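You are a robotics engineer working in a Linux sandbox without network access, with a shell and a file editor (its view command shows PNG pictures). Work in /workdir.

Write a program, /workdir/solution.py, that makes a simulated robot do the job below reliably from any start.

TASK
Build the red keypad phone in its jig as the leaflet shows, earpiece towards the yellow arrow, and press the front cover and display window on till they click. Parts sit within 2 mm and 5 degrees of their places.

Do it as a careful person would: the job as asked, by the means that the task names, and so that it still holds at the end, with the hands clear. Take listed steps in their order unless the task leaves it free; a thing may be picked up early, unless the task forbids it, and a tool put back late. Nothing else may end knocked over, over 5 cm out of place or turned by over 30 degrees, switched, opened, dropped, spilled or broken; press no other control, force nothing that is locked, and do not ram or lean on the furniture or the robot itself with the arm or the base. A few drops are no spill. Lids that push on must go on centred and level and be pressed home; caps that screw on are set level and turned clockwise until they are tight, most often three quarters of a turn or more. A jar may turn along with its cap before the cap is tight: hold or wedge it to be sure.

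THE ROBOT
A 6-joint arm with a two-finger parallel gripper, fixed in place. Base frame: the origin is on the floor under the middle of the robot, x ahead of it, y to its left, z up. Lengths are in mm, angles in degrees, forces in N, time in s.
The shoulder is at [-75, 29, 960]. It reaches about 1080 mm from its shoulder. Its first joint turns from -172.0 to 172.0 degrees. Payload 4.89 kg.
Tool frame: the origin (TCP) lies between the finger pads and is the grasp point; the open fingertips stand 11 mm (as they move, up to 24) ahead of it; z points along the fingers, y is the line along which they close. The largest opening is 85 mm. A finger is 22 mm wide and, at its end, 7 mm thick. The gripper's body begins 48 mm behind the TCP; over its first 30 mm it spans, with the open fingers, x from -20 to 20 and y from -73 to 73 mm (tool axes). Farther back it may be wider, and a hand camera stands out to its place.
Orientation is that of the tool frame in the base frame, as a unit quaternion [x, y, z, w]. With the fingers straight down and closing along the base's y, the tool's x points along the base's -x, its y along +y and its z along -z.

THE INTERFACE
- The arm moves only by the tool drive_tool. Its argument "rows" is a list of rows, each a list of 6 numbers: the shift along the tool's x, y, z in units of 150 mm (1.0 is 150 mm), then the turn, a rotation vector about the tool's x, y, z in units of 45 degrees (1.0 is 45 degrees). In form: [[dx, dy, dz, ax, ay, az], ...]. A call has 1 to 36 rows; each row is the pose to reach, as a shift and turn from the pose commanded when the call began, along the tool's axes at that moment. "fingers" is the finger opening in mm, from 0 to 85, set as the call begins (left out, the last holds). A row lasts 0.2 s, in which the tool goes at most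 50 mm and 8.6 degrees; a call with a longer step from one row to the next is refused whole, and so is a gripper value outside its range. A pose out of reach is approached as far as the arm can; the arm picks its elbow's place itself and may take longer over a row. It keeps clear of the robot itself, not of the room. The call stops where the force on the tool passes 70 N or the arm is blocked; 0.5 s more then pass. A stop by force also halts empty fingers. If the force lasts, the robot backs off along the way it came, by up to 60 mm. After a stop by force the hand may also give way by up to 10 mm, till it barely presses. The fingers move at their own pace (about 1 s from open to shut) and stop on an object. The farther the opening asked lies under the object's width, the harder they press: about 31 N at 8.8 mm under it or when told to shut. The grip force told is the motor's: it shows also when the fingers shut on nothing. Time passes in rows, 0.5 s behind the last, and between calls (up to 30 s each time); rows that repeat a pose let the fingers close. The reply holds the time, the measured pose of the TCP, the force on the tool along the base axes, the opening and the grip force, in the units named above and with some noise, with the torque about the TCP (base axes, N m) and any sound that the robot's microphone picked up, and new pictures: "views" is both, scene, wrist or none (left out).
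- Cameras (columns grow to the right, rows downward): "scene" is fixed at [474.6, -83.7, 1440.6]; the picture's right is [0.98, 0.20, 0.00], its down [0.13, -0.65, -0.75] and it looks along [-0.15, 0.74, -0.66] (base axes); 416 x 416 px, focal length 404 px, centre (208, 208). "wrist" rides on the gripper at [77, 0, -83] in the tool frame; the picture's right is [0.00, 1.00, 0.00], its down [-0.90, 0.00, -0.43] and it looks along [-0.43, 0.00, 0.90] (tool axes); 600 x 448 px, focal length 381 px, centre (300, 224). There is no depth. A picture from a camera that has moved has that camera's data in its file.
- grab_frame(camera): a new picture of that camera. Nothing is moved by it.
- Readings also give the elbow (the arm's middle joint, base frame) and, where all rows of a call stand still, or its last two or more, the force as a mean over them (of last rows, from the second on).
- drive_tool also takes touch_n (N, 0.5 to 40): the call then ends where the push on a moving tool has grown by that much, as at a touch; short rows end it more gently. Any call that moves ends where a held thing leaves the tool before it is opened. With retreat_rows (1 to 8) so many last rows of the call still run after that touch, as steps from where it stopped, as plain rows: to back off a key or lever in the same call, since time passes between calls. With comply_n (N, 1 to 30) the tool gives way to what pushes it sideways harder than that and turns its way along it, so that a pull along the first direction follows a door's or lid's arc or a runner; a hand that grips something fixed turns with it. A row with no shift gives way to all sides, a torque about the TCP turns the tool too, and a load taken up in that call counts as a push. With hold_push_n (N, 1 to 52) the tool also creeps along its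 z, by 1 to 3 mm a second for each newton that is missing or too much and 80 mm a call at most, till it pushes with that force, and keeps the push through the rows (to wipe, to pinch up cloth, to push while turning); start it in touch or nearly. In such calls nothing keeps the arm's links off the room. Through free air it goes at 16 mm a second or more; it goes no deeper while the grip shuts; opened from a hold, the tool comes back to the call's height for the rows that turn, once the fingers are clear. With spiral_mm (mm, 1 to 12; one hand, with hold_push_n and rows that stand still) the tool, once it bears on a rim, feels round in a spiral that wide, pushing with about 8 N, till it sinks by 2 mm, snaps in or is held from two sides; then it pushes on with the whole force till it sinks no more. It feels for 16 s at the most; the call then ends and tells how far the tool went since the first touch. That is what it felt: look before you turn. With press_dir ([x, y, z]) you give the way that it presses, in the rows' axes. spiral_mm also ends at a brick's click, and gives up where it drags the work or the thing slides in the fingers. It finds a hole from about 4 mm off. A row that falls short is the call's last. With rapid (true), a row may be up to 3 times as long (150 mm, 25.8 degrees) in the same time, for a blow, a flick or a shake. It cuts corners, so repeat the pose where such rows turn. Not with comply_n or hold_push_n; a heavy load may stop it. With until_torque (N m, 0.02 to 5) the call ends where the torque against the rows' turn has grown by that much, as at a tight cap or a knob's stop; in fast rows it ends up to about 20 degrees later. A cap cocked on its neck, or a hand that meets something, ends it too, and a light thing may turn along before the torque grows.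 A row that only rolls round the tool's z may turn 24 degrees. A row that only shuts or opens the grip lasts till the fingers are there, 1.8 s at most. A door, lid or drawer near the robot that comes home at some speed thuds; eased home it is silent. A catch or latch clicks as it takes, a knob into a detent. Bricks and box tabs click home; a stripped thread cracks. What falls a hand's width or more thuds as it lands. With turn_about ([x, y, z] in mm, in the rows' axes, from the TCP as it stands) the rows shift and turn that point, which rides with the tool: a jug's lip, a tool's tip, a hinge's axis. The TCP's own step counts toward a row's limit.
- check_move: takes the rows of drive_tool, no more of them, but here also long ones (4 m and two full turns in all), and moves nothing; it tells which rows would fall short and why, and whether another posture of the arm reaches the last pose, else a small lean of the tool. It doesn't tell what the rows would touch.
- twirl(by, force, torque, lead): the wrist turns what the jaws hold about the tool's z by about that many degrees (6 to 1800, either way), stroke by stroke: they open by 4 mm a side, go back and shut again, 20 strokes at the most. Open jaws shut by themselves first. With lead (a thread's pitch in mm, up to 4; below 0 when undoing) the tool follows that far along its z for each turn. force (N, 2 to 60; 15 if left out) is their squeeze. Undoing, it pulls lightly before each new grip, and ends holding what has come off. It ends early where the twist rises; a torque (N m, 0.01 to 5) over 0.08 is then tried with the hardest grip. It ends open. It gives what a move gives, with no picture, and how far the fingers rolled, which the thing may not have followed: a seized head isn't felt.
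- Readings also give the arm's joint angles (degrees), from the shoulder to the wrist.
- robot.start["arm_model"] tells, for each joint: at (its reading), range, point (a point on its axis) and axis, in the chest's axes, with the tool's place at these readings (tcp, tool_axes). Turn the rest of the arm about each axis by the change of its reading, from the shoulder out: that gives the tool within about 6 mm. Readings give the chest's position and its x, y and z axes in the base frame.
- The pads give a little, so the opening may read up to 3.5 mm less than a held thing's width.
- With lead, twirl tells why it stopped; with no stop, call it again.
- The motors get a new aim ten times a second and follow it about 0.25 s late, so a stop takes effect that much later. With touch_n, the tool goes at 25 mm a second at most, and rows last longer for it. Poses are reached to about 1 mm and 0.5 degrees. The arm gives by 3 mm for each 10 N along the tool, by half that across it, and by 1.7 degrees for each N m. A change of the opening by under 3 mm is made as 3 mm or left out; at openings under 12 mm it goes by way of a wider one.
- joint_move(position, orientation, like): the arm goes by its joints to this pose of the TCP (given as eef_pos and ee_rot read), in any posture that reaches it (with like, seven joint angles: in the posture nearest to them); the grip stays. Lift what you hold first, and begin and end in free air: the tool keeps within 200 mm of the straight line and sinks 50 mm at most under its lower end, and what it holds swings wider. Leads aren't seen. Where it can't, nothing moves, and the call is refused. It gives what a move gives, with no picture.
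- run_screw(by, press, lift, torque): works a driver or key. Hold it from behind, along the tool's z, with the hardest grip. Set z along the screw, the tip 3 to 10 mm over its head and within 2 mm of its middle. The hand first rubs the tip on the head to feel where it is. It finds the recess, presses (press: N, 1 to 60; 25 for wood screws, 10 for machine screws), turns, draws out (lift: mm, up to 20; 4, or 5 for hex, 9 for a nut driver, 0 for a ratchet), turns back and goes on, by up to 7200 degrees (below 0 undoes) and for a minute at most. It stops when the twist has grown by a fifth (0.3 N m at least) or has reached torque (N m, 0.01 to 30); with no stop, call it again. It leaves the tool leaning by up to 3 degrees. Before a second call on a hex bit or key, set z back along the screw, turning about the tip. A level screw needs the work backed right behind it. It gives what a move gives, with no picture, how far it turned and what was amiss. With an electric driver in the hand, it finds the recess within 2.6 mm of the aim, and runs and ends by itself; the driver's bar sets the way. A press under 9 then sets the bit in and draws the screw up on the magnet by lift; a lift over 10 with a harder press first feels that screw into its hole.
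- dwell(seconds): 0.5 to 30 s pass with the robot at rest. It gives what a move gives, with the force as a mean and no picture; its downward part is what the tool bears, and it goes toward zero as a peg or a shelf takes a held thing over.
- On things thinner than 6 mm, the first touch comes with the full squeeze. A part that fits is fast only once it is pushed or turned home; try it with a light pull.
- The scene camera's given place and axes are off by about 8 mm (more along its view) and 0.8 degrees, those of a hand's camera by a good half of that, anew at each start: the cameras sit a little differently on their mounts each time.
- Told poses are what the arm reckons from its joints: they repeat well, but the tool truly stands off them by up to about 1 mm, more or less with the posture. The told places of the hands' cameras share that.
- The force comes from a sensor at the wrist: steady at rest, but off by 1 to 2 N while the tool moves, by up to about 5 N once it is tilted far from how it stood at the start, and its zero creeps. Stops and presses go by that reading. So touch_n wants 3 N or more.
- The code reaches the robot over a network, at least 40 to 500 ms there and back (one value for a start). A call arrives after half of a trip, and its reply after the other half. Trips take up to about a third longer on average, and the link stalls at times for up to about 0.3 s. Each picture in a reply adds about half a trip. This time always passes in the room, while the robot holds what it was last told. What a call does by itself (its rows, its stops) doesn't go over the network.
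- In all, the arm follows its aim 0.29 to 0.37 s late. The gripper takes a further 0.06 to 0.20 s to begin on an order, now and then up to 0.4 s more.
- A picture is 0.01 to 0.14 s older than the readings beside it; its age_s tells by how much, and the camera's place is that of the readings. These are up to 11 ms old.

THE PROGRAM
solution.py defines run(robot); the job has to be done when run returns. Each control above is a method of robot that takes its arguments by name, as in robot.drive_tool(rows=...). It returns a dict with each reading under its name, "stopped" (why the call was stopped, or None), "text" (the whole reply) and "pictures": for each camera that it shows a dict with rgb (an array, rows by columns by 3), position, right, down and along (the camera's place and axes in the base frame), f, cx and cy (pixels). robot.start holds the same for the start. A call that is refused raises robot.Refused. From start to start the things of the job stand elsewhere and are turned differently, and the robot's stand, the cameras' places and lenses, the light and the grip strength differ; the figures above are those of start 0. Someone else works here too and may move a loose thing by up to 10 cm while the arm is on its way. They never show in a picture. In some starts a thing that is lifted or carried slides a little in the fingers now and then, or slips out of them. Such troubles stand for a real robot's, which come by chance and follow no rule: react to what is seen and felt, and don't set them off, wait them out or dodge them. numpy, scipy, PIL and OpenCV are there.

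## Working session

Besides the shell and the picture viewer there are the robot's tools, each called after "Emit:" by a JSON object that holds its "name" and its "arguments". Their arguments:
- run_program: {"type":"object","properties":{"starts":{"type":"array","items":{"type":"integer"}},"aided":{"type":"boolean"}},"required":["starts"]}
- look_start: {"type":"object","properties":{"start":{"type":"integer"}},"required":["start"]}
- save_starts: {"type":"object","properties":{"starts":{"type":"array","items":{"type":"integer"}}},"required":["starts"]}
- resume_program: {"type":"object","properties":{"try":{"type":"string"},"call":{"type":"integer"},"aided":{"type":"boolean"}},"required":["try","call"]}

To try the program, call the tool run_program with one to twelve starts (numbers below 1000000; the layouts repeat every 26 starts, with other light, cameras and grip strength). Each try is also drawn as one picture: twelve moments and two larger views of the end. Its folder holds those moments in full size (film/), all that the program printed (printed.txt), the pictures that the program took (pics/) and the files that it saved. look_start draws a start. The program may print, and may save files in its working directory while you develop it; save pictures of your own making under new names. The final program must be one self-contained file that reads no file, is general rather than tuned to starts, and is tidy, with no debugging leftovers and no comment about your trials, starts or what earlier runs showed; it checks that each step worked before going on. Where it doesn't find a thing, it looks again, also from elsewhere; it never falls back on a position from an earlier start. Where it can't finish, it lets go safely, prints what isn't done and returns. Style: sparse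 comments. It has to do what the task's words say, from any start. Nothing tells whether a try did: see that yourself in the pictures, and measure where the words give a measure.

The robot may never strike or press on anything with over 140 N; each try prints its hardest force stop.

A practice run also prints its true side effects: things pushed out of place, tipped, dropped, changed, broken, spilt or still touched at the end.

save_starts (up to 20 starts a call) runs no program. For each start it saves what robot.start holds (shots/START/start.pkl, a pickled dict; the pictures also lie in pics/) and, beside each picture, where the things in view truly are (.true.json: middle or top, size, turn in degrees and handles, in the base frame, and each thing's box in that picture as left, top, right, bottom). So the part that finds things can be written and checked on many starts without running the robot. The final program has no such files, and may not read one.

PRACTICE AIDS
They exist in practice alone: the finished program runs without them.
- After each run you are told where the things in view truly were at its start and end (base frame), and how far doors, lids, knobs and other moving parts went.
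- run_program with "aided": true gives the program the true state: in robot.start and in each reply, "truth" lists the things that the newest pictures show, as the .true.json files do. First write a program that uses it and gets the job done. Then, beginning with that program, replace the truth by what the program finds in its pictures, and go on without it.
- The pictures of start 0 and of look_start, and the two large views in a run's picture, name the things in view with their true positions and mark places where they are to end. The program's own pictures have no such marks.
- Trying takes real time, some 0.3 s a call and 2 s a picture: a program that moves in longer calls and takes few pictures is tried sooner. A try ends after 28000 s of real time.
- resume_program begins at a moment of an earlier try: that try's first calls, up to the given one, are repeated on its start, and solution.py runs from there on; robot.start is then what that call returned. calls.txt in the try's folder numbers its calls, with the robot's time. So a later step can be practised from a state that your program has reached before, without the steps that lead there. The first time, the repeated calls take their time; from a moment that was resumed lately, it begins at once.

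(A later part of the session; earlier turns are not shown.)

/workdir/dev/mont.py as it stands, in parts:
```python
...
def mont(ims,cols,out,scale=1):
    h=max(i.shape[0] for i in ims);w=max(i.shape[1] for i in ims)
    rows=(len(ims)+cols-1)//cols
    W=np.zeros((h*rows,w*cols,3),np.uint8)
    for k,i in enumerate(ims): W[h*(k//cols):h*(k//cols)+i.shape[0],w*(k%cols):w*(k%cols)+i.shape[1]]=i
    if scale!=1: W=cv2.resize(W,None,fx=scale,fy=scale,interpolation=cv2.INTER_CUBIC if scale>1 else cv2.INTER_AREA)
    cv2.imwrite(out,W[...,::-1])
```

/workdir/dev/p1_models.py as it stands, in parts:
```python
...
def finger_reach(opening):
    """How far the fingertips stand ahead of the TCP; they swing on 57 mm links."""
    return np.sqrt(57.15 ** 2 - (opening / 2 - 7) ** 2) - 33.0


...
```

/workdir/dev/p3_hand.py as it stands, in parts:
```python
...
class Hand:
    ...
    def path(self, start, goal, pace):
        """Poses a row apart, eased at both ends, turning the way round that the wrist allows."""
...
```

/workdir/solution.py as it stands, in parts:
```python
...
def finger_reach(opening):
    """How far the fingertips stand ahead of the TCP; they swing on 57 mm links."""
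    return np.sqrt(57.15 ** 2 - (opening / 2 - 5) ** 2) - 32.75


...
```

```bash
cd /workdir && cat runs/012_start0/printed.txt | cut -c1-200; ls runs/012_start0
```

```text
c0 p0 scene 0.58 [ 455.99  648.82  760.00 |  0.00 -0.00  -44.09]
c2 p1 jig 0.79 [ 469.74  668.65  749.37 |  0.45  0.54  -45.39] s0.76 c0.92 v0.82
c2 p1 arrow [0.9973242282867432, 0.009330135770142078]
c6 p2   stop: stopped in row 11: the force on the tool changed by as much  [ 470.30  667.80  775.10 |  0.00 -0.00 -135.23] [-0.6, 0.3, 0.7]
c21 p9    [ 469.74  668.65  749.37 |  0.45  0.54  -45.39] s0.76 c0.92 v0.82
c21 p9    [ 470.13  667.81  749.25 |  0.13  0.57  -45.34] s0.75 c0.96 v0.75
c21 p9    [ 469.92  661.45  749.30 |  0.41 -0.01  -45.33] s0.74 c0.97 v0.83
c21 p9    [ 469.17  661.79  747.90 |  0.23 -0.00  -45.49] s0.77 c0.95 v0.82
c21 p9    [ 469.03  668.04  748.38 | -0.09  0.29  -45.47] s0.75 c0.94 v0.83
c21 p9    [ 469.91  668.12  750.76 |  0.26  0.58  -45.25] s0.72 c0.97 v0.77
c21 p9    [ 470.20  667.19  749.24 |  0.09  0.52  -45.34] s0.77 c0.98 v0.81
c21 p9    [ 464.52  668.21  747.62 | -0.49  0.29  -45.48] s0.79 c0.97 v0.71
c21 p9    [ 463.71  668.91  749.43 | -0.56  0.29  -45.30] s0.72 c0.91 v0.74
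c21 p9 mount [ 2.33 -2.72 -3.38  0.26 -0.26 -0.3 ] [ 466.18  664.60  750.89 | -0.05  0.06  -45.20] 0.70 touch 750.90
c21 p9 == back shell
c27 p12   hits [(0.56, [-85.0, -135.0, -12.0]), (0.56, [-83.0, -137.0, -7.0]), (0.38, [-85.0, -134.0, -12.0]), (0.38, [-89.0, -129.0, -7.0]), (0.33, [-100.0, -116.0, -7.0])]
c31 p14   inspect [ 309.98  630.45  743.82 | -0.04 -0.18  173.53] s0.61 c0.80 v0.99
c34 p15   before [ 309.59  630.36  743.91 |  0.12 -0.11  173.54] s0.67 c0.84 v0.99
c37 p15   grip False 53.90 17.30 high 0.29
c38 p16   gripped [ 309.90  630.40  744.00 |  0.16 -0.04  173.41] s0.62 c0.82 v0.95 [-0.04 -0.04  0.5   0.1  -0.09  0.01]
c42 p17     reg [ 0.   -0.09 -0.13  0.05  0.01 -0.02] 0.71
c42 p17   held [-0.04 -0.06  0.12 -0.06 -0.12 -0.01] s0.61 c0.62 v0.95 off [-0.17  0.2  14.05 -0.22 -0.1   0.08]
c44 p18     reg [ 0.14 -0.15  0.18  0.06  0.01 -0.04] 0.69
c44 p18   held [ 0.   -0.02  0.05 -0.04  0.03 -0.  ] s0.62 c0.62 v0.95 off [-0.21  0.15  7.27 -0.28 -0.08  0.11]
c45 p18   down False [ 0.64 -0.23 -0.11 -0.02 -0.11  0.09] [-0.4, -0.3, 2.9]
c46 p19     reg [ 0.09 -0.19 -0.07  0.05  0.01 -0.01] 0.66
c46 p19   held [-0.    0.01  0.04  0.07  0.03  0.  ] s0.63 c0.64 v0.95 off [ 0.49  0.05  0.01 -0.08 -0.13  0.07]
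c52 p21     reg [-0.08 -0.55 -0.04  0.03  0.02  0.  ] 0.74
c52 p21     reg [-0.11 -0.21  0.07  0.05 -0.01  0.01] 0.72
c52 p21   CHECK [ 0.52  0.09 -0.13 -0.25 -0.03  0.03] s0.67 c0.71 v0.99
c54 p21   stop: stopped in row 14: the force on the tool changed by as much  [ 467.10  664.30  776.80 | -0.12 -0.30 -135.23] [0.3, 0.2, 1.0]
c54 p21   PAT -0.27
c55 p21 == battery
c55 p21   hits [(0.91, [-261.0, -95.0, -0.0]), (0.63, [-188.0, -150.0, -0.0]), (0.6, [-178.0, -163.0, -0.0]), (0.53, [-254.0, -105.0, -0.0]), (0.36, [219.0, -93.0, 0.0])]
c59 p23   inspect [ 213.96  781.93  750.71 | -0.05 -0.08  -42.70] s0.66 c0.95 v1.00
c61 p24   before [ 214.10  781.70  750.79 | -0.03 -0.10  -42.82] s0.75 c0.94 v1.00
c64 p24   grip False 51.90 17.70 high 0.11
c65 p25   gripped [ 213.81  781.95  750.78 | -0.07  0.03  -43.12] s0.76 c0.82 v0.85 [-0.33  0.01  0.46 -0.15 -0.15  0.08]
c68 p26     reg [ 0.02 -0.14 -0.07 -0.03  0.01  0.04] 0.67
c68 p26   held [ 0.03 -0.01 -0.02 -0.12  0.1   0.01] s0.76 c0.84 v0.85 off [ 0.23 -0.28 11.49 -0.21  0.09 -0.17]
c70 p27     reg [ 0.26 -0.04 -0.03 -0.04  0.01  0.03] 0.64
c70 p27   held [-0.1  -0.01  0.01 -0.01  0.36  0.06] s0.76 c0.82 v0.85 off [-0.81  0.5   5.69  0.09  0.25  0.33]
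c72 p28     reg [ 0.19  0.09 -0.07 -0.04  0.01  0.03] 0.63
c72 p28   held [-0.02 -0.    0.    0.07  0.12 -0.01] s0.76 c0.84 v0.85 off [ 0.03 -0.14  4.53  0.16  0.36 -0.2 ]
c73 p28   stop: stopped in row 9: the force on the tool changed by as much a [ 456.70  653.80  776.80 | -0.24 -0.27  -45.28] [0.8, -0.2, 1.1]
c73 p28   down True [ 0.08 -0.42  0.93  0.03  0.44 -0.14] [0.8, -0.2, 1.1]
c74 p29     reg [-0.28 -0.02  0.1  -0.02  0.    0.06] 0.64
c74 p29   held [-0.02  0.01 -0.02 -0.02 -0.1   0.06] s0.75 c0.79 v0.85 off [ 0.12 -0.18  0.85  0.09  0.28 -0.14]
c80 p31     reg [-0.18 -0.38  0.04  0.03  0.02  0.  ] 0.71
c80 p31     reg [ 0.04 -0.17  0.09  0.05 -0.01 -0.01] 0.70
c80 p31   base [-0.01 -0.14 -0.09 -0.03  0.   -0.03] s0.65
c80 p31   CHECK [ 0.28  0.07  0.13 -0.49  0.31 -0.4 ] s0.74 c0.95 v1.00
c82 p31   stop: stopped in row 14: the force on the tool changed by as much  [ 456.50  654.30  782.00 |  0.26  0.02  -45.28] [0.2, 0.2, 0.1]
c82 p31   PAT -0.39
c83 p31 == aerial block
c83 p31   hits [(0.64, [-258.0, -171.0, -0.0]), (0.44, [-264.0, -171.0, -0.0]), (0.26, [-247.0, -170.0, -0.0]), (0.18, [-248.0, -176.0, -0.0]), (0.11, [358.0, 20.0, 0.0])]
c87 p33   inspect [ 163.12  726.52  750.34 |  1.58 -0.18  137.44] s0.65 c0.75 v1.00
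c89 p34   before [ 163.47  726.63  750.67 | -0.01 -0.03  -42.56] s0.67 c0.65 v1.00
c92 p34   grip False 11.20 17.40 high -0.27
c93 p35   gripped [ 163.45  726.56  750.67 | -0.02  0.10  -43.20] s0.59 c0.15 v0.76 [ 0.38 -0.   -0.23  0.08  0.01  0.36]
c96 p36     reg [-0.11 -0.11 -0.06 -0.02  0.    0.06] 0.64
c96 p36   held [-0.05  0.01  0.03  0.01  0.47 -0.02] s0.58 c0.33 v0.76 off [-0.95  0.15 13.39  0.    0.69 -0.2 ]
c98 p37     reg [ 0.26 -0.25  0.14 -0.02  0.    0.12] 0.64
c98 p37   held [ 0.01 -0.01  0.02  0.01  0.24  0.1 ] s0.59 c0.28 v0.76 off [ 0.52 -0.38  5.91  0.11  0.03 -0.16]
c100 p38     reg [-0.15 -0.4   0.09 -0.02  0.01  0.11] 0.65
c100 p38   held [0.   0.01 0.02 0.   0.1  0.02] s0.58 c0.26 v0.76 off [ 0.33 -0.17  5.38  0.89  1.4   0.4 ]
c102 p39     reg [ 0.14 -0.31 -0.07 -0.02  0.    0.08] 0.64
c102 p39   held [ 0.01 -0.01  0.01  0.01  0.06 -0.02] s0.59 c0.25 v0.76 off [-0.44  0.67  5.88  0.31  0.51 -0.11]
c104 p40     reg [ 0.06 -0.1  -0.05 -0.01  0.    0.05] 0.65
c104 p40   held [ 0.01 -0.01  0.01  0.01 -0.01 -0.03] s0.60 c0.32 v0.76 off [-0.07 -0.22  6.03 -1.1  -0.48 -0.12]
c105 p40   stop: stopped in row 7: the force on the tool changed by as much a [ 433.60  625.40  783.20 |  1.33 -1.29  -44.91] [0.1, -0.4, 1.2]
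c105 p40   down True [ 0.31 -0.26  3.92 -1.16 -0.45 -0.04] [0.1, -0.4, 1.2]
c106 p41     reg [ 0.05 -0.23 -0.1  -0.02  0.01  0.13] 0.65
c106 p41   held [0.01 0.02 0.01 0.01 0.02 0.08] s0.58 c0.27 v0.76 off [ 0.14 -0.15  3.99 -1.13 -0.45 -0.13]
c112 p43     reg [ 0.13 -0.35  0.05  0.06  0.01  0.01] 0.71
c112 p43     reg [ 0.06 -0.25  0.12  0.07 -0.01 -0.04] 0.67
c112 p43   base [-0.36  0.17 -0.03 -0.01 -0.   -0.02] s0.63
c112 p43   CHECK [-0.18  0.48  0.14  3.49 -0.06 -0.81] s0.74 c0.57 v1.00
c114 p43   stop: stopped in row 14: the force on the tool changed by as much  [ 433.60  625.80  782.00 |  0.21 -0.09  -45.18] [0.0, 0.1, 0.7]
c114 p43   PAT -0.39
c115 p43 == loudspeaker
c115 p43   hits [(0.93, [288.0, -50.0, 0.0]), (0.5, [-19.0, 63.0, 0.0]), (0.47, [22.0, 64.0, 0.0]), (0.42, [233.0, -18.0, 0.0]), (0.38, [-256.0, -209.0, -0.0])]
c120 p45   inspect [ 633.68  423.99  750.73 | -0.95  0.06   -0.00] s0.77 c0.96 v1.00
c122 p46   before [ 633.82  424.20  750.83 | -0.01 -0.05  -45.20] s0.75 c0.93 v1.00
c125 p46   grip False 19.60 17.70 high 0.29
c126 p47   gripped [ 633.27  423.78  750.84 |  0.02 -0.13  -45.20] s0.70 c0.74 v1.00 [-0.04 -0.23  0.33 -0.28 -0.17 -0.12]
c129 p48     reg [-0.38 -0.05  0.22  0.   -0.01  0.05] 0.63
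c129 p48   held [ 0.05  0.    0.02 -0.03 -0.35  0.03] s0.68 c0.72 v1.00 off [ 0.09  0.14 12.74  0.16 -0.22  0.  ]
c131 p49     reg [-0.3  -0.24  0.19  0.   -0.02  0.05] 0.62
c131 p49   held [ 0.01 -0.02  0.03 -0.07 -0.26  0.01] s0.65 c0.73 v1.00 off [ 0.01  0.06  5.92 -0.32 -0.19 -0.  ]
c132 p49   down False [-0.24  0.12  2.68 -0.3  -0.14  0.1 ] [-0.3, 0.0, 0.0]
c133 p50     reg [-0.18 -0.03  0.18  0.   -0.03  0.07] 0.61
c133 p50   held [ 0.03  0.01  0.02 -0.05 -0.23  0.01] s0.66 c0.74 v1.00 off [ 0.05  0.09  2.88 -0.37 -0.43 -0.  ]
c139 p52     reg [-0.31 -0.    0.21 -0.02 -0.02 -0.05] 0.71
c139 p52     reg [-0.1   0.4  -0.03 -0.   -0.   -0.01] 0.73
c139 p52   base [ 0.13 -0.26  0.04 -0.01  0.01  0.03] s0.64
c139 p52   CHECK [-0.25  0.17  0.29 -0.29  0.07 -0.  ] s0.83 c0.99 v1.00
c141 p52   stop: stopped in row 14: the force on the tool changed by as much  [ 481.00  690.50  782.20 | -0.21  0.09  134.87] [0.0, -0.1, 1.1]
c141 p52   PAT -0.18
c142 p52 == shaker motor
c142 p52   hits [(0.55, [286.0, -100.0, 0.0]), (0.29, [-257.0, -93.0, -0.0]), (0.29, [222.0, 0.0, 0.0]), (0.28, [-264.0, -114.0, -0.0]), (0.26, [-169.0, -132.0, -0.0])]
c146 p54   inspect [ 597.20  390.14  751.16 | -0.43  0.25  132.94] s0.67 c0.72 v1.00
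c148 p55   before [ 597.08  390.18  751.00 | -0.00 -0.01  -46.80] s0.69 c0.82 v1.00
c151 p55   grip False 16.10 17.90 high 0.28
c152 p56   gripped [ 596.55  389.53  750.99 |  0.02 -0.02  -48.40] s0.55 c0.58 v0.81 [-0.14 -0.12  0.53 -0.1  -0.06  1.25]
c155 p57     reg [-0.12 -0.1   0.11 -0.   -0.02  0.04] 0.65
c155 p57   held [-0.04  0.02 -0.01 -0.02 -0.06 -0.28] s0.49 c0.31 v0.81 off [-0.52 -0.36 12.18 -0.18 -0.   -0.3 ]
c157 p58     reg [-0.26 -0.05  0.01 -0.01 -0.02  0.02] 0.63
c157 p58   held [ 0.15 -0.01  0.   -0.01 -0.26 -0.24] s0.56 c0.43 v0.81 off [ 0.7  -0.17  6.55 -0.21 -0.25 -0.54]
c159 p59     reg [-0.32  0.01  0.29 -0.01 -0.02  0.  ] 0.63
c159 p59   held [ 0.06  0.    0.   -0.02 -0.29 -0.05] s0.56 c0.35 v0.81 off [ 0.41  0.06  6.59  0.62  0.72 -0.07]
c161 p60     reg [-0.25 -0.08  0.16 -0.01 -0.02  0.  ] 0.62
c161 p60   held [-0.01 -0.    0.   -0.02 -0.28  0.07] s0.56 c0.30 v0.81 off [-0.06  0.05  6.43  0.36  1.63  0.47]
c162 p60   stop: stopped in row 11: the force on the tool changed by as much  [ 495.00  676.40  780.40 |  0.44 -2.63  137.09] [-0.1, 0.4, 0.7]
c162 p60   down True [-0.78  0.06  0.35  0.43  1.69  0.51] [-0.1, 0.4, 0.7]
c163 p61     reg [-0.36 -0.02  0.1  -0.02 -0.03 -0.  ] 0.63
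c163 p61   held [-0.01 -0.    0.   -0.02 -0.18 -0.06] s0.58 c0.27 v0.81 off [-0.6   0.26  0.2   0.3   1.46  0.41]
c169 p63     reg [-0.08  0.08  0.01 -0.01  0.01 -0.02] 0.73
c169 p63     reg [-0.28  0.06  0.15 -0.01  0.01  0.  ] 0.74
c169 p63   base [-0.43 -0.41  0.01 -0.   -0.01  0.26] s0.62
c169 p63   CHECK [ 0.03 -0.01 -0.07 -0.25 -0.66  0.92] s0.77 c0.79 v1.00
c171 p63   stop: stopped in row 15: the force on the tool changed by as much  [ 494.40  676.70  782.00 |  0.06 -0.15  135.33] [0.2, 0.0, 0.7]
c171 p63   PAT -0.39
c172 p63 == circuit board
c172 p63   hits [(0.68, [-187.0, -131.0, -0.0]), (0.47, [-186.0, -130.0, -0.0]), (0.43, [-186.0, -178.0, -0.0]), (0.33, [-185.0, -178.0, -0.0]), (0.19, [182.0, 161.0, 0.0])]
c176 p65   inspect [ 241.23  703.07  750.41 |  0.10 -0.02  -42.66] s0.66 c0.76 v0.99
c178 p66   before [ 240.85  703.10  750.67 | -0.20  0.04  -42.66] s0.68 c0.71 v0.99
c179 p66   resync [ 0.47 -0.29  0.22 -0.12 -0.4  -0.3 ]
c183 p66   grip False 48.00 17.30 high -0.41
c184 p67   gripped [ 241.09  703.14  750.71 | -0.08 -0.22  -42.69] s0.66 c0.66 v0.94 [-0.33  0.04 -0.5   0.28 -0.4  -0.26]
c187 p68     reg [-0.02 -0.27  0.06  0.05  0.01 -0.03] 0.70
c187 p68   held [-0.03 -0.07  0.1  -0.07 -0.    0.03] s0.66 c0.53 v0.94 off [ 0.68  0.35 13.51 -0.23 -0.15  0.15]
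c189 p69     reg [-0.06 -0.31  0.1   0.09  0.01 -0.03] 0.69
c189 p69   held [ 0.04 -0.02  0.04 -0.03 -0.15 -0.06] s0.66 c0.59 v0.94 off [ 0.07 -0.43  7.5  -0.32 -0.3  -0.41]
c191 p70     reg [ 0.13 -0.15  0.08  0.08  0.01 -0.01] 0.69
c191 p70   held [-0.02  0.01 -0.01  0.01  0.07  0.02] s0.64 c0.58 v0.94 off [-0.03 -0.39  7.47 -0.02  0.19  0.11]
c192 p70   stop: stopped in row 9: the force on the tool changed by as much a [ 465.20  664.00  780.60 |  0.49 -0.29 -135.08] [0.0, 0.4, 1.1]
c192 p70   down True [-0.23 -0.3   2.74  0.07  0.14  0.09] [0.0, 0.4, 1.1]
c193 p71     reg [ 0.1  -0.35  0.03  0.08  0.01 -0.02] 0.67
c193 p71   held [-0.01 -0.01  0.02  0.04  0.05 -0.01] s0.66 c0.56 v0.94 off [-0.1  -0.17  2.67  0.03  0.22  0.09]
c199 p73     reg [-0.09 -0.1   0.11  0.03  0.02  0.03] 0.75
c199 p73     reg [ 0.26  0.02  0.15  0.05 -0.02  0.01] 0.74
c199 p73   base [ 0.09  0.34  0.01 -0.01 -0.   -0.07] s0.66
c199 p73   CHECK [-0.47 -0.39  0.14  0.32 -0.25 -0.07] s0.66 c0.73 v0.99
c200 p73   resync [ 0.62 -0.06  0.12  0.09  0.61  0.22]
c202 p73   stop: stopped in row 14: the force on the tool changed by as much  [ 465.90  665.20  787.00 |  0.06  0.15 -134.72] [0.1, -0.1, 0.9]
c202 p73   PAT -0.02
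c203 p73 == display
c203 p73   hits [(0.54, [219.0, -88.0, 0.0]), (0.45, [221.0, -10.0, 0.0]), (0.33, [220.0, -89.0, 0.0]), (0.25, [140.0, -72.0, 0.0]), (0.23, [-20.0, -58.0, -0.0])]
c204 p73   resync [-0.65 -0.64  0.67  0.02 -0.36 -0.46]
c208 p75   inspect [ 558.14  446.51  750.76 | -0.10  0.33  -47.03] s0.67 c0.73 v1.00
c210 p76   before [ 558.08  446.60  750.84 |  0.02  0.05  -47.12] s0.77 c0.45 v1.00
c213 p76   grip False 38.10 17.70 high -0.10
c214 p77   gripped [ 558.26  446.86  750.86 |  0.04  0.17  -47.35] s0.74 c0.74 v0.85 [-0.57 -0.   -0.    0.02 -0.18 -0.05]
c216 p77   resync [-1.01 -0.24 -0.11 -0.38 -0.1   0.46]
c218 p78     reg [-0.02  0.05 -0.05  0.01  0.01 -0.01] 0.73
c218 p78   held [ 0.01 -0.05  0.08 -0.15  0.14  0.01] s0.70 c0.81 v0.85 off [-0.22  0.16 12.47 -0.4   0.07  0.04]
c220 p79     reg [-0.1   0.09  0.12 -0.    0.01  0.  ] 0.73
c220 p79   held [-0.   -0.08  0.08  0.01 -0.1   0.09] s0.70 c0.83 v0.85 off [ 0.58 -0.69  4.34  0.03 -0.31  0.13]
c222 p80     reg [-0.07  0.36 -0.15 -0.01  0.01 -0.  ] 0.73
c222 p80   held [-0.   -0.04  0.06 -0.04 -0.04 -0.04] s0.69 c0.83 v0.85 off [-0.24 -0.21  5.46  0.   -0.34  0.1 ]
c224 p81     reg [-0.16  0.01 -0.    0.    0.01  0.  ] 0.73
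c224 p81   held [-0.01 -0.04  0.05 -0.03  0.02  0.03] s0.70 c0.81 v0.85 off [-0.2  -0.11  5.54  0.39 -0.61  0.13]
c225 p81   stop: stopped in row 7: the force on the tool changed by as much a [ 482.00  681.10  786.00 | -0.54  0.40 -135.08] [0.2, -0.2, 1.0]
c225 p81   down True [ 0.26  0.53  2.58  0.38 -0.54  0.15] [0.2, -0.2, 1.0]
c226 p82     reg [ 0.04  0.14  0.17  0.    0.01 -0.01] 0.73
c226 p82   held [-0.   -0.02  0.04 -0.02 -0.02 -0.03] s0.71 c0.82 v0.85 off [ 0.33  0.6   2.68  0.34 -0.6   0.1 ]
c232 p84     reg [-0.22  0.01 -0.08 -0.02  0.01 -0.02] 0.75
c232 p84     reg [-0.04  0.49 -0.07 -0.02  0.    0.04] 0.76
c232 p84   base [-0.23 -0.2   0.1  -0.01 -0.    0.12] s0.68
c232 p84   CHECK [-0.03 -0.07  0.17 -0.14  0.23 -0.51] s0.76 c0.52 v1.00
c234 p84   stop: stopped in row 14: the force on the tool changed by as much  [ 481.50  681.30  788.80 | -0.32 -0.13 -134.61] [-0.2, 0.3, 0.8]
c234 p84   PAT 0.19
c235 p84 == earpiece
c235 p84   hits [(0.73, [-256.0, -205.0, -0.0]), (0.61, [-18.0, -67.0, -0.0]), (0.61, [22.0, -68.0, -0.0]), (0.59, [19.0, -66.0, -0.0]), (0.58, [205.0, 3.0, 0.0])]
c236 p84   resync [ 0.91 -0.33  1.47  0.62  0.03  0.04]
c240 p86   inspect [ 140.01  700.87  750.38 |  0.14  0.18  137.39] s0.68 c0.98 v1.00
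c242 p87   before [ 139.90  700.49  750.68 |  0.01  0.00  -42.67] s0.64 c0.98 v1.00
c245 p87   grip False 16.10 17.50 high -0.10
c246 p88   gripped [ 139.23  700.62  750.68 |  0.03  0.00  -43.04] s0.69 c0.98 v0.91 [ 0.18 -0.05 -0.38  0.27 -0.16  0.58]
c248 p88   resync [-1.07  0.7   2.27 -0.39 -0.07 -0.18]
c250 p89     reg [-0.37  0.18 -0.25  0.01  0.   -0.07] 0.73
c250 p89   held [-0.03 -0.05 -0.    0.01  0.04 -1.01] s0.65 c0.96 v0.91 off [ 0.13  0.15 12.34 -0.24 -0.01 -0.77]
c252 p90     reg [-0.21  0.23 -0.17  0.01 -0.   -0.08] 0.72
c252 p90   held [ 0.    0.12 -0.    0.13 -0.07  1.28] s0.73 c0.92 v0.91 off [-0.15 -0.24  5.49 -0.09 -0.1   1.02]
c254 p91     reg [-0.19  0.16 -0.17  0.01 -0.   -0.09] 0.73
c254 p91   held [-0.01  0.02 -0.    0.14 -0.02  0.19] s0.73 c0.96 v0.91 off [-0.08 -0.17  6.15  0.73 -0.58  0.32]
c255 p91   stop: stopped in row 9: the force on the tool changed by as much a [ 505.90  703.40  786.90 | -0.24  0.27 -134.61] [-0.2, 0.1, 0.2]
c255 p91   down True [-0.41  0.21  1.59  0.72 -0.56  0.24] [-0.2, 0.1, 0.2]
c256 p92     reg [-0.24  0.1  -0.3   0.01  0.   -0.1 ] 0.72
c256 p92   held [ 0.   -0.03 -0.01  0.07  0.01 -0.33] s0.69 c0.96 v0.91 off [-0.17  0.02  1.99  0.82 -0.58 -0.  ]
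c262 p94     reg [-0.32 -0.05 -0.07  0.01  0.   -0.08] 0.76
c262 p94     reg [-0.02  0.29  0.1   0.    0.    0.05] 0.76
c262 p94   base [ 0.26  0.14  0.12 -0.01  0.   -0.02] s0.67
c262 p94   CHECK [-0.42 -0.03  0.16  0.37 -0.75  0.46] s0.77 c0.98 v1.00
c264 p94   stop: stopped in row 15: the force on the tool changed by as much  [ 506.40  703.30  788.40 | -0.02 -0.26 -134.82] [0.0, 0.1, 0.5]
c264 p94   PAT -0.32
c265 p94 == key mat
c265 p94   hits [(0.62, [222.0, -4.0, 0.0]), (0.2, [222.0, -28.0, 0.0]), (0.17, [-159.0, -201.0, -0.0]), (0.17, [-16.0, -52.0, -0.0]), (0.16, [212.0, -96.0, 0.0])]
c269 p96   inspect [ 618.60  503.42  750.92 | -0.74 -0.14  -47.13] s0.53 c0.95 v0.90
c269 p96   inspect [ 618.60  503.42  750.91 | -0.74 -0.14  -47.13] s0.53 c0.95 v0.90
c269 p96   inspect [ 625.68  507.65  737.02 |  7.58  1.17  -45.75] s0.41 c0.78 v0.92
c271 p97   before [ 618.65  502.98  750.89 | -0.32  0.10  -47.13] s0.58 c0.89 v0.95
c274 p97   grip False 38.70 6.90 high -0.45
c275 p98   gripped [ 618.37  503.58  750.87 | -0.44 -0.12  -46.91] s0.57 c0.87 v0.81 [ 0.93  0.55 -0.32  0.31 -0.23  0.13]
c276 p98   resync [-0.96  0.13  0.39 -0.05  0.36 -0.45]
c278 p98   resync [-1.03 -0.11  0.09 -0.44  0.06  0.58]
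c280 p99     reg [ 0.25 -0.14 -0.11  0.06  0.01  0.04] 0.68
c280 p99   held [ 0.54  0.03 -0.01  0.18  0.45  0.36] s0.60 c0.87 v0.83 off [-0.06  0.56 12.26  0.23  0.11  0.27]
c282 p100     reg [ 0.19 -0.05 -0.32  0.01  0.01  0.13] 0.65
c282 p100   held [ 0.01  0.   -0.02 -0.04  0.11  0.06] s0.59 c0.88 v0.83 off [ 0.9  -0.22  5.26 -0.04 -0.21  0.26]
c284 p101     reg [ 0.24 -0.29 -0.24  0.01  0.01  0.09] 0.66
c284 p101   held [ 0.07  0.02 -0.03 -0.   -0.17 -0.13] s0.59 c0.88 v0.83 off [ 0.12  0.37  5.24 -0.05 -0.36  0.16]
c286 p102     reg [ 0.4  -0.12 -0.25  0.01  0.01  0.06] 0.66
c286 p102   held [-0.05  0.03 -0.02  0.15  0.15  0.1 ] s0.58 c0.88 v0.83 off [-0.25 -0.06  4.92 -0.76  0.35 -0.21]
c287 p102   stop: stopped in row 9: the force on the tool changed by as much a [ 449.40  648.20  785.90 |  0.12 -1.19 -135.44] [0.2, 0.3, -0.1]
c287 p102   down True [ 0.33 -0.58 -0.15 -0.67  0.35 -0.19] [0.2, 0.3, -0.1]
c288 p103     reg [ 0.19  0.01 -0.18  0.01  0.01  0.08] 0.67
c288 p103   held [ 0.08  0.09  0.03  0.74 -0.26 -0.18] s0.55 c0.88 v0.81 off [ 0.43 -0.2   0.1   0.    0.1  -0.4 ]
c290 p103   resync [-0.08 -0.09 -0.11  0.51 -0.11 -0.02]
c295 p105     reg [-0.08 -0.44  0.19  0.03  0.02  0.03] 0.70
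c295 p105     reg [ 0.07  0.06 -0.07  0.05 -0.01  0.01] 0.71
c295 p105   base [ 0.24 -0.36  0.03  0.02  0.   -0.24] s0.65
c295 p105   CHECK [ 0.13  0.36  0.48  0.53 -0.85 -0.55] s0.53 c0.93 v0.90
c295 p105 == front cover
c295 p105   hits [(0.64, [141.0, -42.0, -12.0]), (0.63, [143.0, -45.0, -7.0]), (0.5, [144.0, -45.0, -12.0]), (0.48, [141.0, -50.0, -7.0]), (0.46, [-81.0, -140.0, -12.0])]
c299 p107   inspect [ 533.18  531.47  743.83 | -0.00  0.20  -47.06] s0.62 c0.76 v1.00
c301 p108   before [ 533.47  531.54  743.86 | -0.06  0.02  -47.07] s0.64 c0.74 v1.00
c304 p108   grip False 53.90 17.50 high 0.04
c305 p109   gripped [ 533.45  531.45  743.85 | -0.10  0.10  -47.06] s0.62 c0.74 v0.93 [ 0.54 -0.05  0.14 -0.09  0.01  0.14]
c308 p110     reg [ 0.09  0.01  0.02  0.03  0.01 -0.02] 0.68
c308 p110   held [ 0.02  0.   -0.02  0.06  0.05 -0.03] s0.64 c0.73 v0.93 off [-0.32  0.76 14.69  0.06  0.18  0.04]
c310 p111     reg [ 0.15 -0.2  -0.25  0.05  0.01 -0.03] 0.71
c310 p111   held [-0.    0.01 -0.    0.06 -0.13 -0.  ] s0.64 c0.73 v0.93 off [0.2  0.27 7.85 0.1  0.06 0.04]
c311 p111   down False [0.11 0.25 1.1  0.16 0.02 0.02] [0.3, -0.1, 3.2]
c312 p112     reg [ 0.08 -0.08  0.08  0.06  0.01 -0.02] 0.69
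c312 p112   held [-0.02  0.02 -0.03 -0.07  0.04  0.02] s0.60 c0.74 v0.93 off [0.13 0.47 1.04 0.06 0.04 0.06]
c318 p114     reg [-0.18 -0.35  0.28  0.04  0.02  0.02] 0.76
c318 p114     reg [-0.09  0.1   0.2   0.05 -0.02  0.02] 0.75
c318 p114   base [-0.07  0.41 -0.   -0.   -0.   -0.14] s0.58
c318 p114   CHECK [ 0.28 -0.04  1.08 -0.04 -0.05  0.1 ] s0.67 c0.74 v1.00
c320 p114   stop: stopped in row 10: the force on the tool changed by as much  [ 466.00  665.10  790.90 | -0.04  0.11 -135.33] [0.4, -0.1, 1.3]
c320 p114   press from 1.25
c321 p114   press 1.05 [-0.1, -0.1, 4.4] []
c322 p114   press 0.75 [-0.1, -0.6, 8.0] []
c323 p114   press 1.05 [-1.1, 0.0, 11.4] []
c324 p114   press 0.85 [0.0, -1.7, 15.3] []
c325 p114   press 0.55 [-0.8, -1.0, 18.6] []
c326 p114    SOUND ['heard: snap']
c326 p114   press -0.15 [-3.5, -4.6, 21.5] ['heard: snap']
c327 p114   press -0.35 [-4.5, -5.7, 25.3] []
c328 p114   press -0.45 [-4.8, -6.0, 27.3] []
c329 p114   stop: stopped in row 6: the held thing left the tool; the commande [ 466.80  665.40  802.60 |  0.11  0.04 -134.97] [0.0, 0.3, -0.2]
c329 p114 cpu 111.81
Traceback (most recent call last):
  File "solution.py", line 1080, in run
    try: _run(_Count(robot))
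         ~~~~^^^^^^^^^^^^^^^
  File "solution.py", line 1056, in run
    job.fit_part(step)
    ~~~~~~~~~~~~^^^^^^
  File "solution.py", line 1045, in fit_part
    self.press(step, 42, 0)
    ~~~~~~~~~~^^^^^^^^^^^^^
  File "solution.py", line 1033, in press
    hand.travel(tool_pose(top + (0, 0, 15), yaw_of(seat) - 90), pace=6)
    ~~~~~~~~~~~^^^^^^^^^^^^^^^^^^^^^^^^^^^^^^^^^^^^^^^^^^^^^^^^^^^^^^^^
  File "solution.py", line 675, in travel
    raise Trouble('the arm was stopped: ' + stopped)
<run_path>.Trouble: the arm was stopped: stopped in row 6: the held thing left the tool; the commanded pose is now the measured one
calls.txt
film
film.png
pics
printed.txt
solution.py
state0.pkl
state1.pkl
state2.pkl
state3.pkl
state4.pkl
state5.pkl
state6.pkl
state7.pkl
state8.pkl
state9.pkl
widths.pkl
```

View /workdir/start0/pics/000_scene.png

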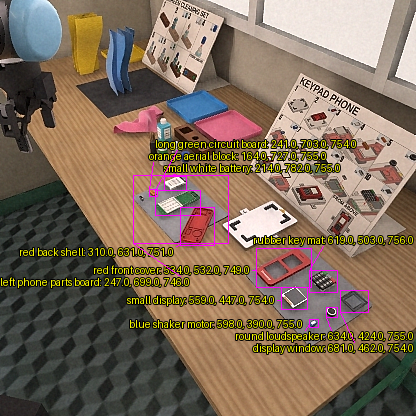

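```bash
cd /workdir && ls runs/012_start0/pics | head -30; cat dev/mont.py; python - <<'E'
import cv2,glob,numpy as np
fs=sorted(glob.glob('runs/012_start0/pics/*.png'))
print(len(fs),fs[:14])
E
```

```text
000_scene.json
000_scene.png
000_wrist.json
000_wrist.png
003_wrist.json
003_wrist.png
005_wrist.json
005_wrist.png
012_wrist.json
012_wrist.png
015_wrist.json
015_wrist.png
017_wrist.json
017_wrist.png
020_wrist.json
020_wrist.png
022_wrist.json
022_wrist.png
025_wrist.json
025_wrist.png
027_wrist.json
027_wrist.png
030_wrist.json
030_wrist.png
032_wrist.json
032_wrist.png
035_wrist.json
035_wrist.png
038_wrist.json
038_wrist.png
import sys,pickle,numpy as np,cv2
def mont(ims,cols,out,scale=1):
    h=max(i.shape[0] for i in ims);w=max(i.shape[1] for i in ims)
    rows=(len(ims)+cols-1)//cols
    W=np.zeros((h*rows,w*cols,3),np.uint8)
    for k,i in enumerate(ims): W[h*(k//cols):h*(k//cols)+i.shape[0],w*(k%cols):w*(k%cols)+i.shape[1]]=i
    if scale!=1: W=cv2.resize(W,None,fx=scale,fy=scale,interpolation=cv2.INTER_CUBIC if scale>1 else cv2.INTER_AREA)
    cv2.imwrite(out,W[...,::-1])
116 ['runs/012_start0/pics/000_scene.png', 'runs/012_start0/pics/000_wrist.png', 'runs/012_start0/pics/003_wrist.png', 'runs/012_start0/pics/005_wrist.png', 'runs/012_start0/pics/012_wrist.png', 'runs/012_start0/pics/015_wrist.png', 'runs/012_start0/pics/017_wrist.png', 'runs/012_start0/pics/020_wrist.png', 'runs/012_start0/pics/022_wrist.png', 'runs/012_start0/pics/025_wrist.png', 'runs/012_start0/pics/027_wrist.png', 'runs/012_start0/pics/030_wrist.png', 'runs/012_start0/pics/032_wrist.png', 'runs/012_start0/pics/035_wrist.png']
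```

```bash
cd /workdir && python - <<'E'
import cv2,glob,numpy as np,sys
sys.path.insert(0,'dev')
from mont import mont
fs=sorted(glob.glob('runs/012_start0/pics/*_wrist.png'))[1:]
ims=[cv2.imread(fs[i])[...,::-1] for i in (0,9,10,11,111,113)]
mont(ims,3,'pics/m.png',1)
E
```

```text
(no output)
```

View /workdir/pics/m.png

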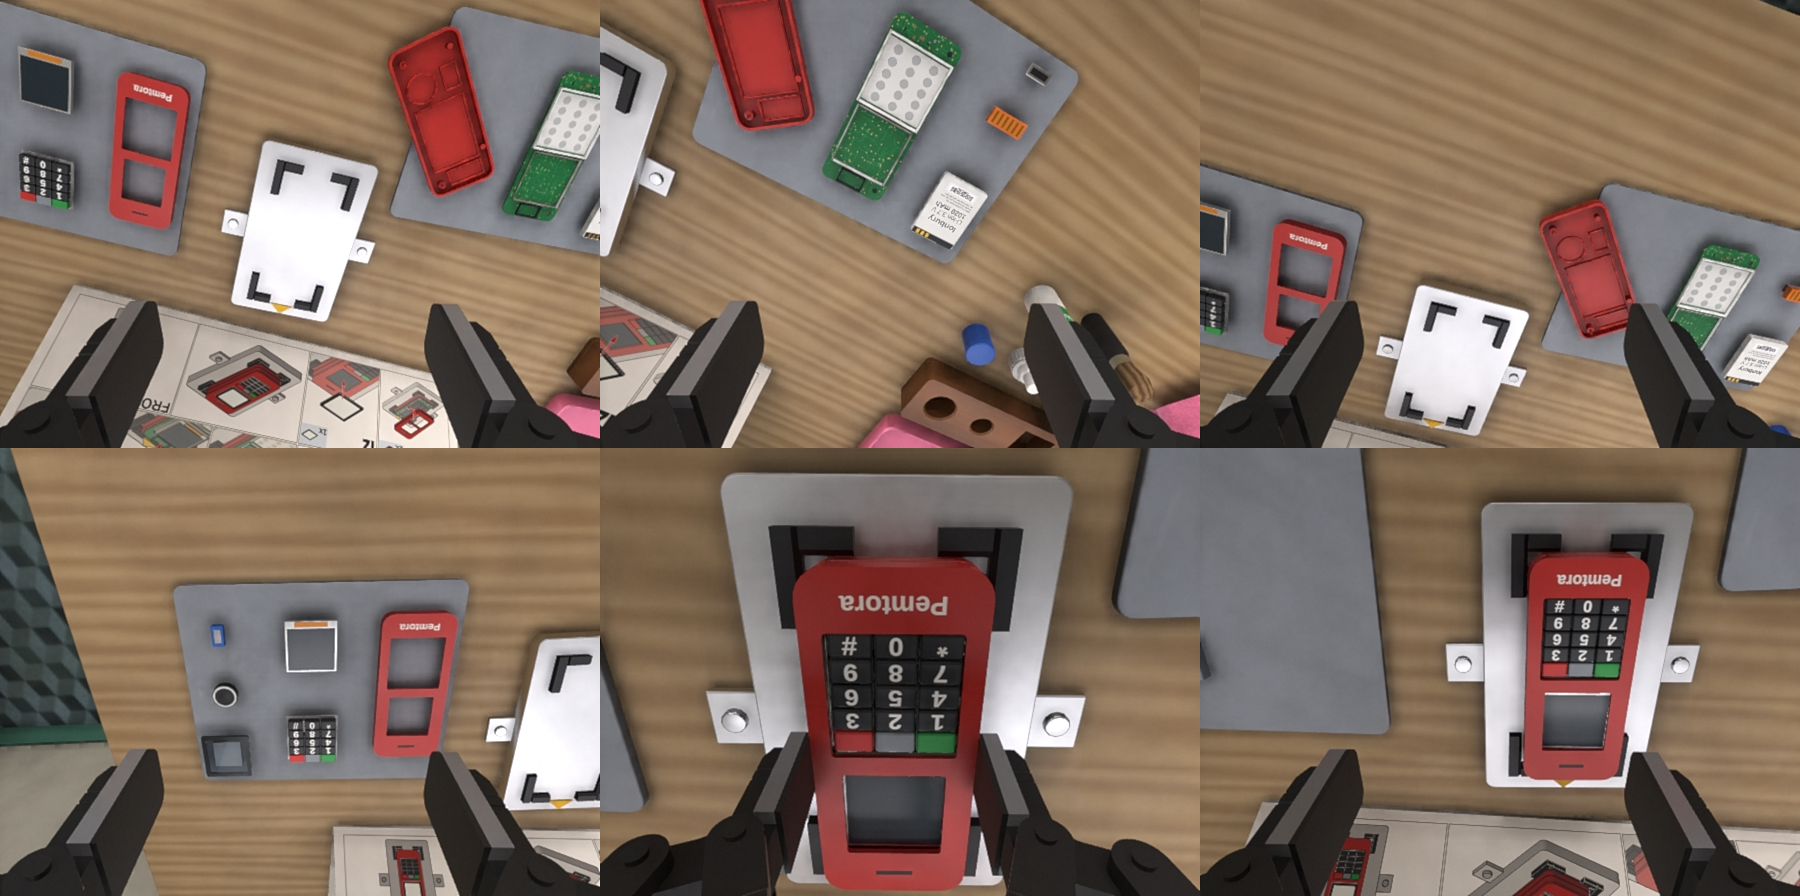

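```bash
cd /workdir && cp dev/p4_job.py dev/old_p4.txt && python - <<'E'
import re
s=open('dev/p1_models.py').read()
s=s.replace("np.sqrt(57.15 ** 2 - (opening / 2 - 7) ** 2) - 33.0","np.sqrt(57.15 ** 2 - (opening / 2 - 5) ** 2) - 32.75")
open('dev/p1_models.py','w').write(s)
E
cat > /tmp/t6.py <<'E'
exec(open('/workdir/dev/lib.py').read())
from PIL import Image
run='/workdir/runs/012_start0'
fs_=sorted(glob.glob(run+'/pics/*_wrist.png'))
W=pickle.load(open(run+'/widths.pkl','rb'))
st=pickle.load(open(run+'/state9.pkl','rb'))
def view(p):
    j=json.load(open(fs_[p][:-4]+'.json'))
    return j
print(view(13))
E
python /tmp/t6.py; cat runs/012_start1/printed.txt | grep -E "hits|inspect|before|==|stop" | cut -c1-200
```

```text
{'position': [258.1, 549.8, 920.7], 'right': [-0.9922, 0.1245, -0.0013], 'down': [0.1117, 0.8944, 0.4332], 'along': [0.0551, 0.4296, -0.9013], 'f': 380.9, 'cx': 300.0, 'cy': 224.0, 'age_s': 0.021}
c6 p2   stop: stopped in row 9: the force on the tool changed by as much a [ 537.20  736.60  777.30 |  0.09 -0.21 -135.23] [-0.1, -0.2, 1.3]
c21 p9 == back shell
c27 p12   hits [(0.67, [-110.0, -39.0, -7.0]), (0.67, [-108.0, -35.0, -12.0]), (0.65, [-109.0, -35.0, -12.0]), (0.64, [-107.0, -39.0, -7.0]), (0.35, [-111.0, -62.0, -12.0])]
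c31 p14   inspect [ 434.02  786.06  745.72 |  0.12 -0.32  -48.27] s0.64 c0.76 v0.99
c33 p15   before [ 434.05  786.09  745.95 |  0.13 -0.12  -48.26] s0.64 c0.68 v0.99
c54 p21   stop: stopped in row 15: the force on the tool changed by as much  [ 537.60  735.50  778.90 |  0.00 -0.00 -134.97] [0.1, 0.3, 1.6]
c55 p21 == battery
c55 p21   hits [(0.88, [-267.0, 28.0, -0.0]), (0.57, [-210.0, -59.0, 0.0]), (0.43, [-29.0, -50.0, 0.0]), (0.4, [32.0, 46.0, -0.0]), (0.39, [212.0, 131.0, -0.0])]
c59 p23   inspect [ 368.43  943.97  752.97 | -0.17  0.19  -59.15] s0.76 c0.96 v1.00
c61 p24   before [ 368.87  943.86  753.04 |  0.21  0.08  -59.22] s0.75 c0.97 v1.00
c68 p25   stop: stopped in row 12: the force on the tool changed by as much  [ 419.40  616.20  766.60 |  0.06 23.59 -135.48] [1.2, 1.5, 0.7]
c74 p27   inspect [ 431.44  628.76  740.54 |  0.19 -0.03  -45.20] s0.72 c0.96 v1.00
c76 p28   before [ 431.54  628.58  740.82 |  0.03 -0.03  -45.14] s0.67 c0.95 v1.00
c89 p32   stop: stopped in row 8: the force on the tool changed by as much a [ 529.10  725.30  778.90 |  0.71  0.82  -44.42] [0.3, 0.2, 0.8]
c98 p35   stop: stopped in row 14: the force on the tool changed by as much  [ 528.80  725.90  784.30 |  0.06 -0.15  -44.52] [-0.2, 0.4, 1.4]
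c99 p35 == aerial block
c99 p35   hits [(0.45, [-285.0, -46.0, 0.0]), (0.3, [-278.0, -48.0, 0.0]), (0.11, [101.0, -70.0, 0.0]), (0.11, [-25.0, 105.0, -0.0]), (0.11, [348.0, -0.0, 0.0])]
c103 p37   inspect [ 303.85  906.17  752.04 |  2.01 -0.96  121.07] s0.66 c0.68 v1.00
c105 p38   before [ 304.23  905.44  752.65 | -0.04 -0.00  -59.13] s0.71 c0.48 v1.00
c112 p39   stop: stopped in row 11: the force on the tool changed by as much  [ 425.90  624.10  766.60 | -0.37  7.90 -135.69] [0.3, 0.5, 0.6]
c118 p41   inspect [ 431.46  629.43  740.45 |  0.08  0.07  134.45] s0.65 c0.78 v1.00
c120 p42   before [ 431.49  629.27  740.81 | -0.00  0.01  -45.47] s0.62 c0.71 v1.00
c132 p46   stop: stopped in row 7: the force on the tool changed by as much a [ 505.50  695.90  785.10 | -0.20 -0.79  -44.41] [0.4, 0.2, 1.0]
c141 p49   stop: stopped in row 15: the force on the tool changed by as much  [ 506.20  696.70  784.10 |  0.11 -0.04  -44.92] [0.5, 0.1, 1.4]
c142 p49 == loudspeaker
c142 p49   hits [(0.95, [261.0, -68.0, 0.0]), (0.52, [21.0, 64.0, -0.0]), (0.49, [-20.0, 64.0, -0.0]), (0.43, [217.0, -15.0, 0.0]), (0.3, [-293.0, -82.0, 0.0])]
c147 p51   inspect [ 673.75  502.06  752.02 | -0.87 -0.27    0.00] s0.75 c0.95 v1.00
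c149 p52   before [ 673.35  502.30  752.64 | -0.00 -0.02  -45.08] s0.76 c0.90 v1.00
c168 p58   stop: stopped in row 14: the force on the tool changed by as much  [ 552.90  761.70  784.30 |  0.04  0.11  135.23] [0.1, -0.1, 1.1]
c169 p58 == shaker motor
c169 p58   hits [(0.55, [248.0, -117.0, 0.0]), (0.32, [-293.0, -79.0, 0.0]), (0.31, [214.0, -27.0, 0.0]), (0.27, [-263.0, 29.0, -0.0]), (0.25, [-19.0, 74.0, -0.0])]
c173 p60   inspect [ 631.05  476.58  751.88 | -0.90  1.42  120.94] s0.67 c0.75 v1.00
c175 p61   before [ 630.45  476.89  752.58 |  0.00 -0.01  -59.20] s0.66 c0.82 v1.00
c182 p62   stop: stopped in row 11: the held thing left the tool; the command [ 575.80  708.70  807.10 | -0.06  0.15  133.59] [0.4, -0.4, 0.4]
    raise Trouble('the arm was stopped: ' + stopped)
<run_path>.Trouble: the arm was stopped: stopped in row 11: the held thing left the tool; the commanded pose is now the measured one
```

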